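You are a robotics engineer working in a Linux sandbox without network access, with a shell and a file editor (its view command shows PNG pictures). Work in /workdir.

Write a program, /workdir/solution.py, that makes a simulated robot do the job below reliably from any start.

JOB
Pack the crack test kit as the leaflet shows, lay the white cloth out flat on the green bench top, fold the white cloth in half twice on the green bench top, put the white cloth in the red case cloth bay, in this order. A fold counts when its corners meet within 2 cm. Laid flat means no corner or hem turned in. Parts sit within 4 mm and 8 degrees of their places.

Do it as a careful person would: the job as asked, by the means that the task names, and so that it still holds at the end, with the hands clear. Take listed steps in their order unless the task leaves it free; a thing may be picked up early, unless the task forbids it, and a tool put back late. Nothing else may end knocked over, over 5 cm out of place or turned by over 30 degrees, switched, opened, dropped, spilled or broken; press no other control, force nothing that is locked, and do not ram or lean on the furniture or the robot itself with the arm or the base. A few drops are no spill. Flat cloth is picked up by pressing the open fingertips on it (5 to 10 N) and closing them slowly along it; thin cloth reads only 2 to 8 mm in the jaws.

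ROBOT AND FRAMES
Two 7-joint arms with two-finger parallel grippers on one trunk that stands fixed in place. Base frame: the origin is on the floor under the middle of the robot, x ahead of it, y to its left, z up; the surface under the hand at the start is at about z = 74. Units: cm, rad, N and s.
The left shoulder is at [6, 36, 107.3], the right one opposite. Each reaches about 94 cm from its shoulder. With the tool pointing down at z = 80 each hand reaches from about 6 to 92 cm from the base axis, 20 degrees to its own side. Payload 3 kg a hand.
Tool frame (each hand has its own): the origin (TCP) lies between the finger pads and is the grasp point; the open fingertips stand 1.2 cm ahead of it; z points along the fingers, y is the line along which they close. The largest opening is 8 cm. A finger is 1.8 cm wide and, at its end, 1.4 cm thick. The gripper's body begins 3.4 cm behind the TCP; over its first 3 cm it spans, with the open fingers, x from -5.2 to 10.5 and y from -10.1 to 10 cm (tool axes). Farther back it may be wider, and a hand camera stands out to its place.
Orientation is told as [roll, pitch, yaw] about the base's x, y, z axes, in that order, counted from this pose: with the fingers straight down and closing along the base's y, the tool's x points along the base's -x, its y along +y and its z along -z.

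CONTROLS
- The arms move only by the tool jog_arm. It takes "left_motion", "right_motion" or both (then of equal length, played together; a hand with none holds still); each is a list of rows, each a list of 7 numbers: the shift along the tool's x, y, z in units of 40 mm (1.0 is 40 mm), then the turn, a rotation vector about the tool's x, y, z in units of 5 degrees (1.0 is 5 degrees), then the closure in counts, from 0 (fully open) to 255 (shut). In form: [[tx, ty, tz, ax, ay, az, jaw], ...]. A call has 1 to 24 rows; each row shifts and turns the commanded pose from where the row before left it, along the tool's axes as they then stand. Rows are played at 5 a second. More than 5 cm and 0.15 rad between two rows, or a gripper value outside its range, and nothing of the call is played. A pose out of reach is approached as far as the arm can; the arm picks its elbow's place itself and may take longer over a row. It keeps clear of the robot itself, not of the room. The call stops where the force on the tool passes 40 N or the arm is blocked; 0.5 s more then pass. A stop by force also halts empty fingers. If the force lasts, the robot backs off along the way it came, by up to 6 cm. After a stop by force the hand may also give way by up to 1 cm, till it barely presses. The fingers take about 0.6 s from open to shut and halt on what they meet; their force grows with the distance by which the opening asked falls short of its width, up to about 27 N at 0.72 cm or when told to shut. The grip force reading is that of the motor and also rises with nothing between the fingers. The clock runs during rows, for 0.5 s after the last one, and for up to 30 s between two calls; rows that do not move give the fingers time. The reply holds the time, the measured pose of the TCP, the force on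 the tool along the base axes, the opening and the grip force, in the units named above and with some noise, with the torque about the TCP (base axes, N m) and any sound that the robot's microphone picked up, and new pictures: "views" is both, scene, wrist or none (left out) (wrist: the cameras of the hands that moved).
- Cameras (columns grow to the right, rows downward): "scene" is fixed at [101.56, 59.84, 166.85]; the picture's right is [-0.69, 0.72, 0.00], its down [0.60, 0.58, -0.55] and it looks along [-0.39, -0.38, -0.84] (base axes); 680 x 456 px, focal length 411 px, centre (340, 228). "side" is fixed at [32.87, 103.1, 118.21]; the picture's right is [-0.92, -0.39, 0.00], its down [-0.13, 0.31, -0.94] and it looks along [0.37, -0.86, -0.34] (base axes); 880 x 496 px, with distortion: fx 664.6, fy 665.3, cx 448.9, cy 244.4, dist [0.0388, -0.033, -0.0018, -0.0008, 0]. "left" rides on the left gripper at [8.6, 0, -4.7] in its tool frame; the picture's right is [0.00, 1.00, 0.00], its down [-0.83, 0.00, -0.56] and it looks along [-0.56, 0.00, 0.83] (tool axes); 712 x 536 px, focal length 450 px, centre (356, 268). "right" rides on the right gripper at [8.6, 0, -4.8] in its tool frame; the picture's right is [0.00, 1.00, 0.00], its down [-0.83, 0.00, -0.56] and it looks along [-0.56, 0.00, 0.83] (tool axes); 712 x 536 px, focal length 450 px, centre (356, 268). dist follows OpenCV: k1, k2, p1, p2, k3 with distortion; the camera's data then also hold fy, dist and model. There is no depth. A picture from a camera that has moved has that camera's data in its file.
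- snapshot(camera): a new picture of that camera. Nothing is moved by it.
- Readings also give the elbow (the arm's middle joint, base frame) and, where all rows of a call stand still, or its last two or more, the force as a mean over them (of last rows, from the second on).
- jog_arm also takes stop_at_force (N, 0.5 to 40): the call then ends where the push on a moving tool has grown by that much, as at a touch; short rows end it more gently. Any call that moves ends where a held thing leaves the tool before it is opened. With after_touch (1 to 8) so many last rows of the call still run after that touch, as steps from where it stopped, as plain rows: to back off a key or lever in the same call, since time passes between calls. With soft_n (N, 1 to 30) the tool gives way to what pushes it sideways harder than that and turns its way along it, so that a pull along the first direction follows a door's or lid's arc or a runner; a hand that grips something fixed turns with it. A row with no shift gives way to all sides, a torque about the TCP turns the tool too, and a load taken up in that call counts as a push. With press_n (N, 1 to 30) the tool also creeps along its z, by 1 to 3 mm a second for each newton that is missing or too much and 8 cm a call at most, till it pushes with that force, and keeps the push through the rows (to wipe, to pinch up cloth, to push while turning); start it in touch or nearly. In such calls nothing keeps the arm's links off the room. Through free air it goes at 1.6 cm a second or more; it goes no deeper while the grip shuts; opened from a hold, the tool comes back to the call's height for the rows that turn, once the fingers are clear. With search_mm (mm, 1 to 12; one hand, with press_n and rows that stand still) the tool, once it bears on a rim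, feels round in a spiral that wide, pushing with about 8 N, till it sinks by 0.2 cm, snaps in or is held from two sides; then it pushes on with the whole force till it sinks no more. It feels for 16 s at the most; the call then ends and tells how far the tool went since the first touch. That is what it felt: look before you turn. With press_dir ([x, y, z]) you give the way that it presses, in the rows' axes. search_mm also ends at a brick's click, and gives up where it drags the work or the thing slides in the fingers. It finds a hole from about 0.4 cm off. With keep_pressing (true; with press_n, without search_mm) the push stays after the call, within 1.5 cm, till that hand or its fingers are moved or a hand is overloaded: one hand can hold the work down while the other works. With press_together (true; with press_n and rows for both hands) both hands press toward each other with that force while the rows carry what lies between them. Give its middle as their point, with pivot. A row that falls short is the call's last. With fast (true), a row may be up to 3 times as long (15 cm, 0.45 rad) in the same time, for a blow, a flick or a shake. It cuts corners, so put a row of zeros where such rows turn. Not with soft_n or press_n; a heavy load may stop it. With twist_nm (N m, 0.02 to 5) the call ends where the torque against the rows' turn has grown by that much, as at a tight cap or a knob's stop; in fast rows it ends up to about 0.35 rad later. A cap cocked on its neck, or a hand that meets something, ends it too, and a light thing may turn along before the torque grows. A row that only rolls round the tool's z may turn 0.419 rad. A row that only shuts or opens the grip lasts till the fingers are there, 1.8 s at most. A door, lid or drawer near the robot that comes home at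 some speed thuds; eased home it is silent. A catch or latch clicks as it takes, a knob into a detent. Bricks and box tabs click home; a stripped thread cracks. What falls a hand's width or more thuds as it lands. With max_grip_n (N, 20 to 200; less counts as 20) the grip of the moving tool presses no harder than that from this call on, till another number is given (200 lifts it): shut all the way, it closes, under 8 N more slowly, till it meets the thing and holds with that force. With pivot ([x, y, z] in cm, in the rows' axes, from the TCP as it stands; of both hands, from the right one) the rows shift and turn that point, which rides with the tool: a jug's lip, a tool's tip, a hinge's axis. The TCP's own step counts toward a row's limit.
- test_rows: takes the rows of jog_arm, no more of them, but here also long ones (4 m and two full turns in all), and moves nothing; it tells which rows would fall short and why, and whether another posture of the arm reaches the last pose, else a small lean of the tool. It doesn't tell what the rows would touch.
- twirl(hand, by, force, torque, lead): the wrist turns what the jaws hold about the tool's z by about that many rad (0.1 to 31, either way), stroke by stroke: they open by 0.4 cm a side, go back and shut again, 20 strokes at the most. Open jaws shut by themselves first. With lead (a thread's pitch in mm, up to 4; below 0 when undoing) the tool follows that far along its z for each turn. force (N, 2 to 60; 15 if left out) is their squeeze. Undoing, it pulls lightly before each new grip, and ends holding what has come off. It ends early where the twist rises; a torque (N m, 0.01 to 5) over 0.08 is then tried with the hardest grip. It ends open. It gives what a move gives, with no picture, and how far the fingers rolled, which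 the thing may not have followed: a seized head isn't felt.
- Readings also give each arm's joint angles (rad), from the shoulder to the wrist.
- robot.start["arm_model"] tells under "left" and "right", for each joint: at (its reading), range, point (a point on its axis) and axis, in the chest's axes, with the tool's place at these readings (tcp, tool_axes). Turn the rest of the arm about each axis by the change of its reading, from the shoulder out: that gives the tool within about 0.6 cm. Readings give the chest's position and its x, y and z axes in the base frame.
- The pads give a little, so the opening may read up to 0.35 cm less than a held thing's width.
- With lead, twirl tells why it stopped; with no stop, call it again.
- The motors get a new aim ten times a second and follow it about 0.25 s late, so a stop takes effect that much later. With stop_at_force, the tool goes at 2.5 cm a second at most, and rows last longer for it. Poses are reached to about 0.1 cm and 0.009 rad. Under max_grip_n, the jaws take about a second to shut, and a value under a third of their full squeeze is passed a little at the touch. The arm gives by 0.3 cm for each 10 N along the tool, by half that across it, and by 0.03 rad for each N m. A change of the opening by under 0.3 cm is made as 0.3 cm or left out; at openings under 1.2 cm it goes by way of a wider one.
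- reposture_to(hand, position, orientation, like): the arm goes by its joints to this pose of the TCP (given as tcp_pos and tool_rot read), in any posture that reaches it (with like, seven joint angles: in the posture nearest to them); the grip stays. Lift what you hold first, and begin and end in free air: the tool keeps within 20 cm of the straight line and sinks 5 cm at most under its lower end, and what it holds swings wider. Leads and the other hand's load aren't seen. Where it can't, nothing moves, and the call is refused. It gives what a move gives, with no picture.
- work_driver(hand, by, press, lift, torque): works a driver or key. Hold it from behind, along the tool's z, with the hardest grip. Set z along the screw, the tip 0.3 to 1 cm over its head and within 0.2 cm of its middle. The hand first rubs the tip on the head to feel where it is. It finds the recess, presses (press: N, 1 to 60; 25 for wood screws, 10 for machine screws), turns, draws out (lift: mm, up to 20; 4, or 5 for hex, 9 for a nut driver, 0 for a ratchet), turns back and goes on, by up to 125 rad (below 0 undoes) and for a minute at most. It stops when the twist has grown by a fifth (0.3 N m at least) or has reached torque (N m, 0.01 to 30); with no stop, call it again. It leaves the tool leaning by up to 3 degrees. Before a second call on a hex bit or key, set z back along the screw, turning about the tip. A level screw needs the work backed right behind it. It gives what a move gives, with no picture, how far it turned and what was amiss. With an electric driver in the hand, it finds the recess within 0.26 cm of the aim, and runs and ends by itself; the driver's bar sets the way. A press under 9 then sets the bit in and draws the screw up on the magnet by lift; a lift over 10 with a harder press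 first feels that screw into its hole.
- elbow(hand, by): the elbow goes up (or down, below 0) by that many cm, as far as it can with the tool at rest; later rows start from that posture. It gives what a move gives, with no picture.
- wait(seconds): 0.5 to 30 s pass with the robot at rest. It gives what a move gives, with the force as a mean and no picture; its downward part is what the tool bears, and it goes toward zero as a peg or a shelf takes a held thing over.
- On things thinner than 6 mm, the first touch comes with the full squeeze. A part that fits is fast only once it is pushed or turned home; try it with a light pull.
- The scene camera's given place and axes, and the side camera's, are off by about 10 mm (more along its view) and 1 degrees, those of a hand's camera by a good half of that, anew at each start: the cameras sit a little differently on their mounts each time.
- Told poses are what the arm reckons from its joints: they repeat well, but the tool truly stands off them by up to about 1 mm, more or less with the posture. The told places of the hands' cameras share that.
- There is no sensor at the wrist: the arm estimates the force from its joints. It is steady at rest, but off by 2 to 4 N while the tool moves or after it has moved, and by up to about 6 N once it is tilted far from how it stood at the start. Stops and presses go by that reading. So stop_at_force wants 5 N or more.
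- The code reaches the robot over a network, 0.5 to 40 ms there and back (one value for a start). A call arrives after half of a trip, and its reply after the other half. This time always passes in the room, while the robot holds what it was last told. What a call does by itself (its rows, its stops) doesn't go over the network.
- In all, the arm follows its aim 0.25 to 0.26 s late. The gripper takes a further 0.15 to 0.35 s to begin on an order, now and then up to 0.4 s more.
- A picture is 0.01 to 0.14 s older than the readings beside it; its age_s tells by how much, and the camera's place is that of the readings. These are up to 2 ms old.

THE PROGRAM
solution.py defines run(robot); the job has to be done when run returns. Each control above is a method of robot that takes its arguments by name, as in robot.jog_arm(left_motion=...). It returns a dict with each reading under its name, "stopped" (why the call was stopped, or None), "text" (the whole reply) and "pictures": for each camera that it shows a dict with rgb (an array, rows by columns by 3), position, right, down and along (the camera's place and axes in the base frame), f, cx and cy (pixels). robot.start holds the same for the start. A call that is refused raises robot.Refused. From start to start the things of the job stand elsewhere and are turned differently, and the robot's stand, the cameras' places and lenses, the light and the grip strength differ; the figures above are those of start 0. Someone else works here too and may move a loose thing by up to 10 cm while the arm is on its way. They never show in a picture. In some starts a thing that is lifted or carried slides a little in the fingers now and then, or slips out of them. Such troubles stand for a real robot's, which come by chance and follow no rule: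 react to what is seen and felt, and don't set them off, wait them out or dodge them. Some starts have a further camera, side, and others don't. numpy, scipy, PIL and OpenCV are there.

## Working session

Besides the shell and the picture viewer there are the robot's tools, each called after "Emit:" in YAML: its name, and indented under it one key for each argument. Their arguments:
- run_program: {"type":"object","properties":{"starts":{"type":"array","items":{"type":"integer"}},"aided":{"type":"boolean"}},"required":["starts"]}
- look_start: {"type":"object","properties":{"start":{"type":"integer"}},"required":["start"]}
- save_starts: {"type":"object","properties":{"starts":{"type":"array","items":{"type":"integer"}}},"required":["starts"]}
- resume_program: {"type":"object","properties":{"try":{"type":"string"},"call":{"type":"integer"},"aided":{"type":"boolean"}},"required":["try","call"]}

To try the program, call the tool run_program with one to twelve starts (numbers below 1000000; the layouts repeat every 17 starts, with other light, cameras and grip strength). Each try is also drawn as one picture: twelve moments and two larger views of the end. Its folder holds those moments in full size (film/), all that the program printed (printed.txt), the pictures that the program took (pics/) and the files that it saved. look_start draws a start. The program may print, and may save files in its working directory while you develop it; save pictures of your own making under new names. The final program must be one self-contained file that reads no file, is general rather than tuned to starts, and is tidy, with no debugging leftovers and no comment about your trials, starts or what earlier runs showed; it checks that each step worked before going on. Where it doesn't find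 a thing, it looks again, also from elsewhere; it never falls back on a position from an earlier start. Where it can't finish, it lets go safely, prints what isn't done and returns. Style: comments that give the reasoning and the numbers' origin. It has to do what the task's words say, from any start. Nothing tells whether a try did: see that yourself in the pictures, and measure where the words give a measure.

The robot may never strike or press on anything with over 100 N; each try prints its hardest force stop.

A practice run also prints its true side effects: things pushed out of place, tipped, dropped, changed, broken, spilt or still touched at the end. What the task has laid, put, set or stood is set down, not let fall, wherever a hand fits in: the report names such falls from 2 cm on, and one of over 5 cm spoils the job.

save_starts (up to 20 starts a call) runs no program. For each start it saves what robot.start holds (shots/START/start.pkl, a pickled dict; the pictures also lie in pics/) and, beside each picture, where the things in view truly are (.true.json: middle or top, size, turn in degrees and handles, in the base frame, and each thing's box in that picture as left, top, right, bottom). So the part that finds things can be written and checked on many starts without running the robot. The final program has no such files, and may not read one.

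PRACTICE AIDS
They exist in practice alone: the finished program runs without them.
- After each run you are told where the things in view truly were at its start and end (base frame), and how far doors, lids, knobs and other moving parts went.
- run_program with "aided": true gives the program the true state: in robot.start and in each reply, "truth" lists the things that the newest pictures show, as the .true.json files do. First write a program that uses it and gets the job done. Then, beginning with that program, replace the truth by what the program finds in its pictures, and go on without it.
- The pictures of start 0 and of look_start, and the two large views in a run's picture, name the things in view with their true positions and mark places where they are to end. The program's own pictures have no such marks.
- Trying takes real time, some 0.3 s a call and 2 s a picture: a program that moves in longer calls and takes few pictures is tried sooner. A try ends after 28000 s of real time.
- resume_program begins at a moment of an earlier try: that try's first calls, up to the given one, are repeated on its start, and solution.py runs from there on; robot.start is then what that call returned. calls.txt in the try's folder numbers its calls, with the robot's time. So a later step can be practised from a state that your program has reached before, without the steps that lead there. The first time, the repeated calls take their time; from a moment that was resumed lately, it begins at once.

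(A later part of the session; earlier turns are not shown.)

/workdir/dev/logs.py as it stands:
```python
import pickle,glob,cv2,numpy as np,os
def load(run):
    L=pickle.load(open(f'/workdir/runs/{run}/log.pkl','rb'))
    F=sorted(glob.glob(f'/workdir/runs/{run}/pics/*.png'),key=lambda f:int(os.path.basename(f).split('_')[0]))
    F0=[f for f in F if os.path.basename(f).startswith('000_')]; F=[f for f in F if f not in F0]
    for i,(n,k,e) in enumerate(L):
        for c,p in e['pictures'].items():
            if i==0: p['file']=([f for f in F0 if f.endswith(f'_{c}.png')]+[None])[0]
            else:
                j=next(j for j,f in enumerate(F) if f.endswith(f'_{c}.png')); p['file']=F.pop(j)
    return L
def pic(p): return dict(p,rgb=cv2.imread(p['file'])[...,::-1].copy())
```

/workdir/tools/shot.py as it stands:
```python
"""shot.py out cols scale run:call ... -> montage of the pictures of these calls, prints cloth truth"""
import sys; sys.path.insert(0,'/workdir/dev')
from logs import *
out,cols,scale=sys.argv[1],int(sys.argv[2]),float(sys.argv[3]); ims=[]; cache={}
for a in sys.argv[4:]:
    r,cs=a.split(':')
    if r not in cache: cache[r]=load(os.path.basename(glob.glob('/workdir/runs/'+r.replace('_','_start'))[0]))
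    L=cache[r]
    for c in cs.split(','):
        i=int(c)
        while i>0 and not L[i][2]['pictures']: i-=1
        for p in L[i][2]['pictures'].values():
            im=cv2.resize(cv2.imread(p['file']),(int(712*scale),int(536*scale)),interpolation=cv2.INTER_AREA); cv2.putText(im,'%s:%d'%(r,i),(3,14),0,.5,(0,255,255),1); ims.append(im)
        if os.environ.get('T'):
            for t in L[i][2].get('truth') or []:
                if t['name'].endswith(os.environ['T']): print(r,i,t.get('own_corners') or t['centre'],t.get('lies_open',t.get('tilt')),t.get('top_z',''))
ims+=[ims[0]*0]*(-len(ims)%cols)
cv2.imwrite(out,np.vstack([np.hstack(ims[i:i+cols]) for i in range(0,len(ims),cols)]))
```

View /workdir/view/a.png

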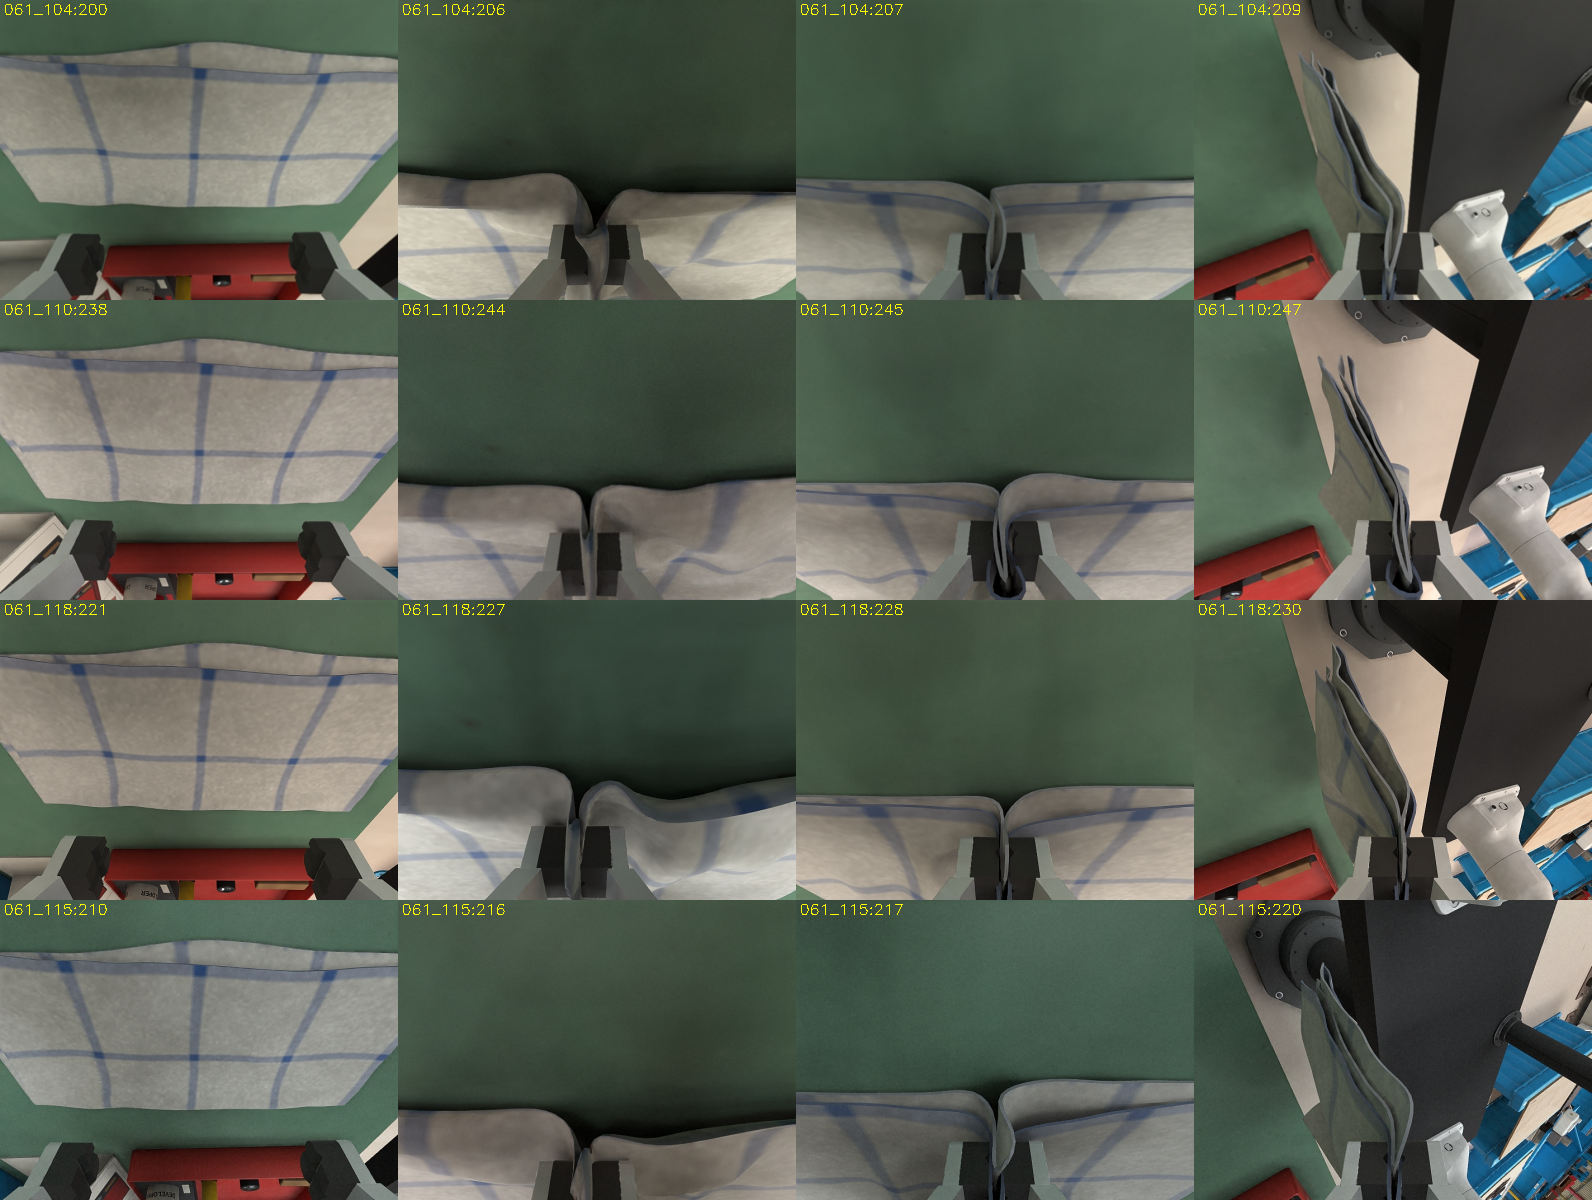

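```bash
cd /workdir && grep -h "dropped\|slide\|RAISED\|misfit" runs/061_start104/notes.txt runs/061_start117/notes.txt | cut -c1-170 | tail -32; python3 tools/shot.py view/a.png 4 0.56 061_104:234,237,243,272 061_117:228,231,237,266 061_110:254,272,275,281 061_112:236,243,264,270
```

```text
[135 223s] Sheet.misfit  -> (16.49 3.71 4.24)
[142 240s] slide (right P[52.4, -17.4, 75.5] y-1.20 t0.00 r0.00 g7.0 [-8.0, 6.0] 0.00) -> None
[144 243s] Sheet.misfit  -> (16.53 3.37 4.29)
[167 300s] Sheet.misfit  -> (0.08 0.27 0.53)
[187 346s] Sheet.misfit  -> (-0.24 1.91 1.45)
[194 360s] slide (right P[53.7, -14.8, 75.5] y0.01 t0.00 r0.00 g8.0 [2.77, 6.91] 1.56) -> None
[216 414s] Sheet.misfit  -> (0.06 1.68 1.33)
[223 427s] slide (right P[55.9, -7.6, 75.8] y0.01 t0.00 r0.00 g8.0 [-9.66, -0.26] 1.56) -> None
[243 467s] CLOTH dropped 2.1 [[55.1, 23.8, 75.4], [56.7, 23.6, 74.5], [56.0, 22.6, 75.2], [54.8, 22.6, 75.4]] 0.26 77.90
[250 480s] slide (left P[49.0, 33.6, 76.1] y-0.20 t0.00 r0.00 g8.0 [1.82, 0.39] 0.20) -> None
[254 484s] CLOTH dropped 2.5 [[56.5, 24.5, 75.4], [56.7, 23.6, 74.5], [56.1, 22.6, 75.2], [54.8, 22.6, 75.4]] 0.27 77.50
[261 495s] slide (left P[49.2, 33.7, 76.1] y-0.18 t0.00 r0.00 g8.0 [1.63, 0.22] 0.18) -> None
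[265 499s] CLOTH dropped 3.7 [[58.4, 25.5, 75.1], [56.8, 23.6, 74.5], [56.1, 22.6, 75.1], [57.0, 23.5, 74.8]] 0.28 77.80
[272 510s] slide (left P[49.7, 33.6, 76.1] y-0.15 t0.00 r0.00 g8.0 [1.06, 0.35] 0.15) -> None
[272 510s] RAISED put_in_bay the cloth does not lie within the bay
[129 219s] Sheet.misfit  -> (16.50 3.84 4.41)
[136 234s] slide (right P[52.6, -10.5, 75.5] y-1.20 t0.00 r0.00 g7.0 [-4.0, 4.0] 0.00) -> None
[138 237s] Sheet.misfit  -> (16.71 3.29 4.20)
[161 294s] Sheet.misfit  -> (0.31 0.11 0.71)
[181 340s] Sheet.misfit  -> (-0.13 1.82 1.56)
[188 355s] slide (right P[53.5, -4.9, 75.5] y0.01 t0.00 r0.00 g8.0 [3.24, 6.94] 1.56) -> None
[210 406s] Sheet.misfit  -> (0.08 1.02 0.76)
[217 419s] slide (right P[55.9, 2.2, 75.8] y0.02 t0.00 r0.00 g8.0 [-11.85, -0.22] 1.55) -> None
[237 456s] CLOTH dropped 6.4 [[61.9, 36.6, 74.5], [58.6, 32.8, 74.5], [57.7, 32.4, 76.7], [57.4, 32.1, 77.0]] 0.29 77.10
[244 467s] slide (left P[51.2, 42.4, 76.1] y0.01 t0.00 r0.00 g8.0 [-0.18, 1.45] -0.00) -> None
[248 471s] CLOTH dropped 6.9 [[61.9, 37.6, 74.5], [58.6, 32.8, 74.5], [57.7, 32.6, 75.6], [57.3, 32.5, 76.5]] 0.29 76.90
[255 481s] slide (left P[51.2, 43.0, 76.1] y0.00 t0.00 r0.00 g8.0 [-0.19, 0.87] -0.00) -> None
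[259 486s] CLOTH dropped 7.1 [[62.0, 38.0, 74.5], [58.7, 32.9, 74.5], [57.7, 32.6, 74.7], [57.4, 32.6, 76.0]] 0.29 76.80
[266 497s] slide (left P[51.2, 43.1, 76.1] y0.01 t0.00 r0.00 g8.0 [-0.23, 0.72] -0.01) -> None
[266 497s] RAISED put_in_bay the cloth does not lie within the bay
```

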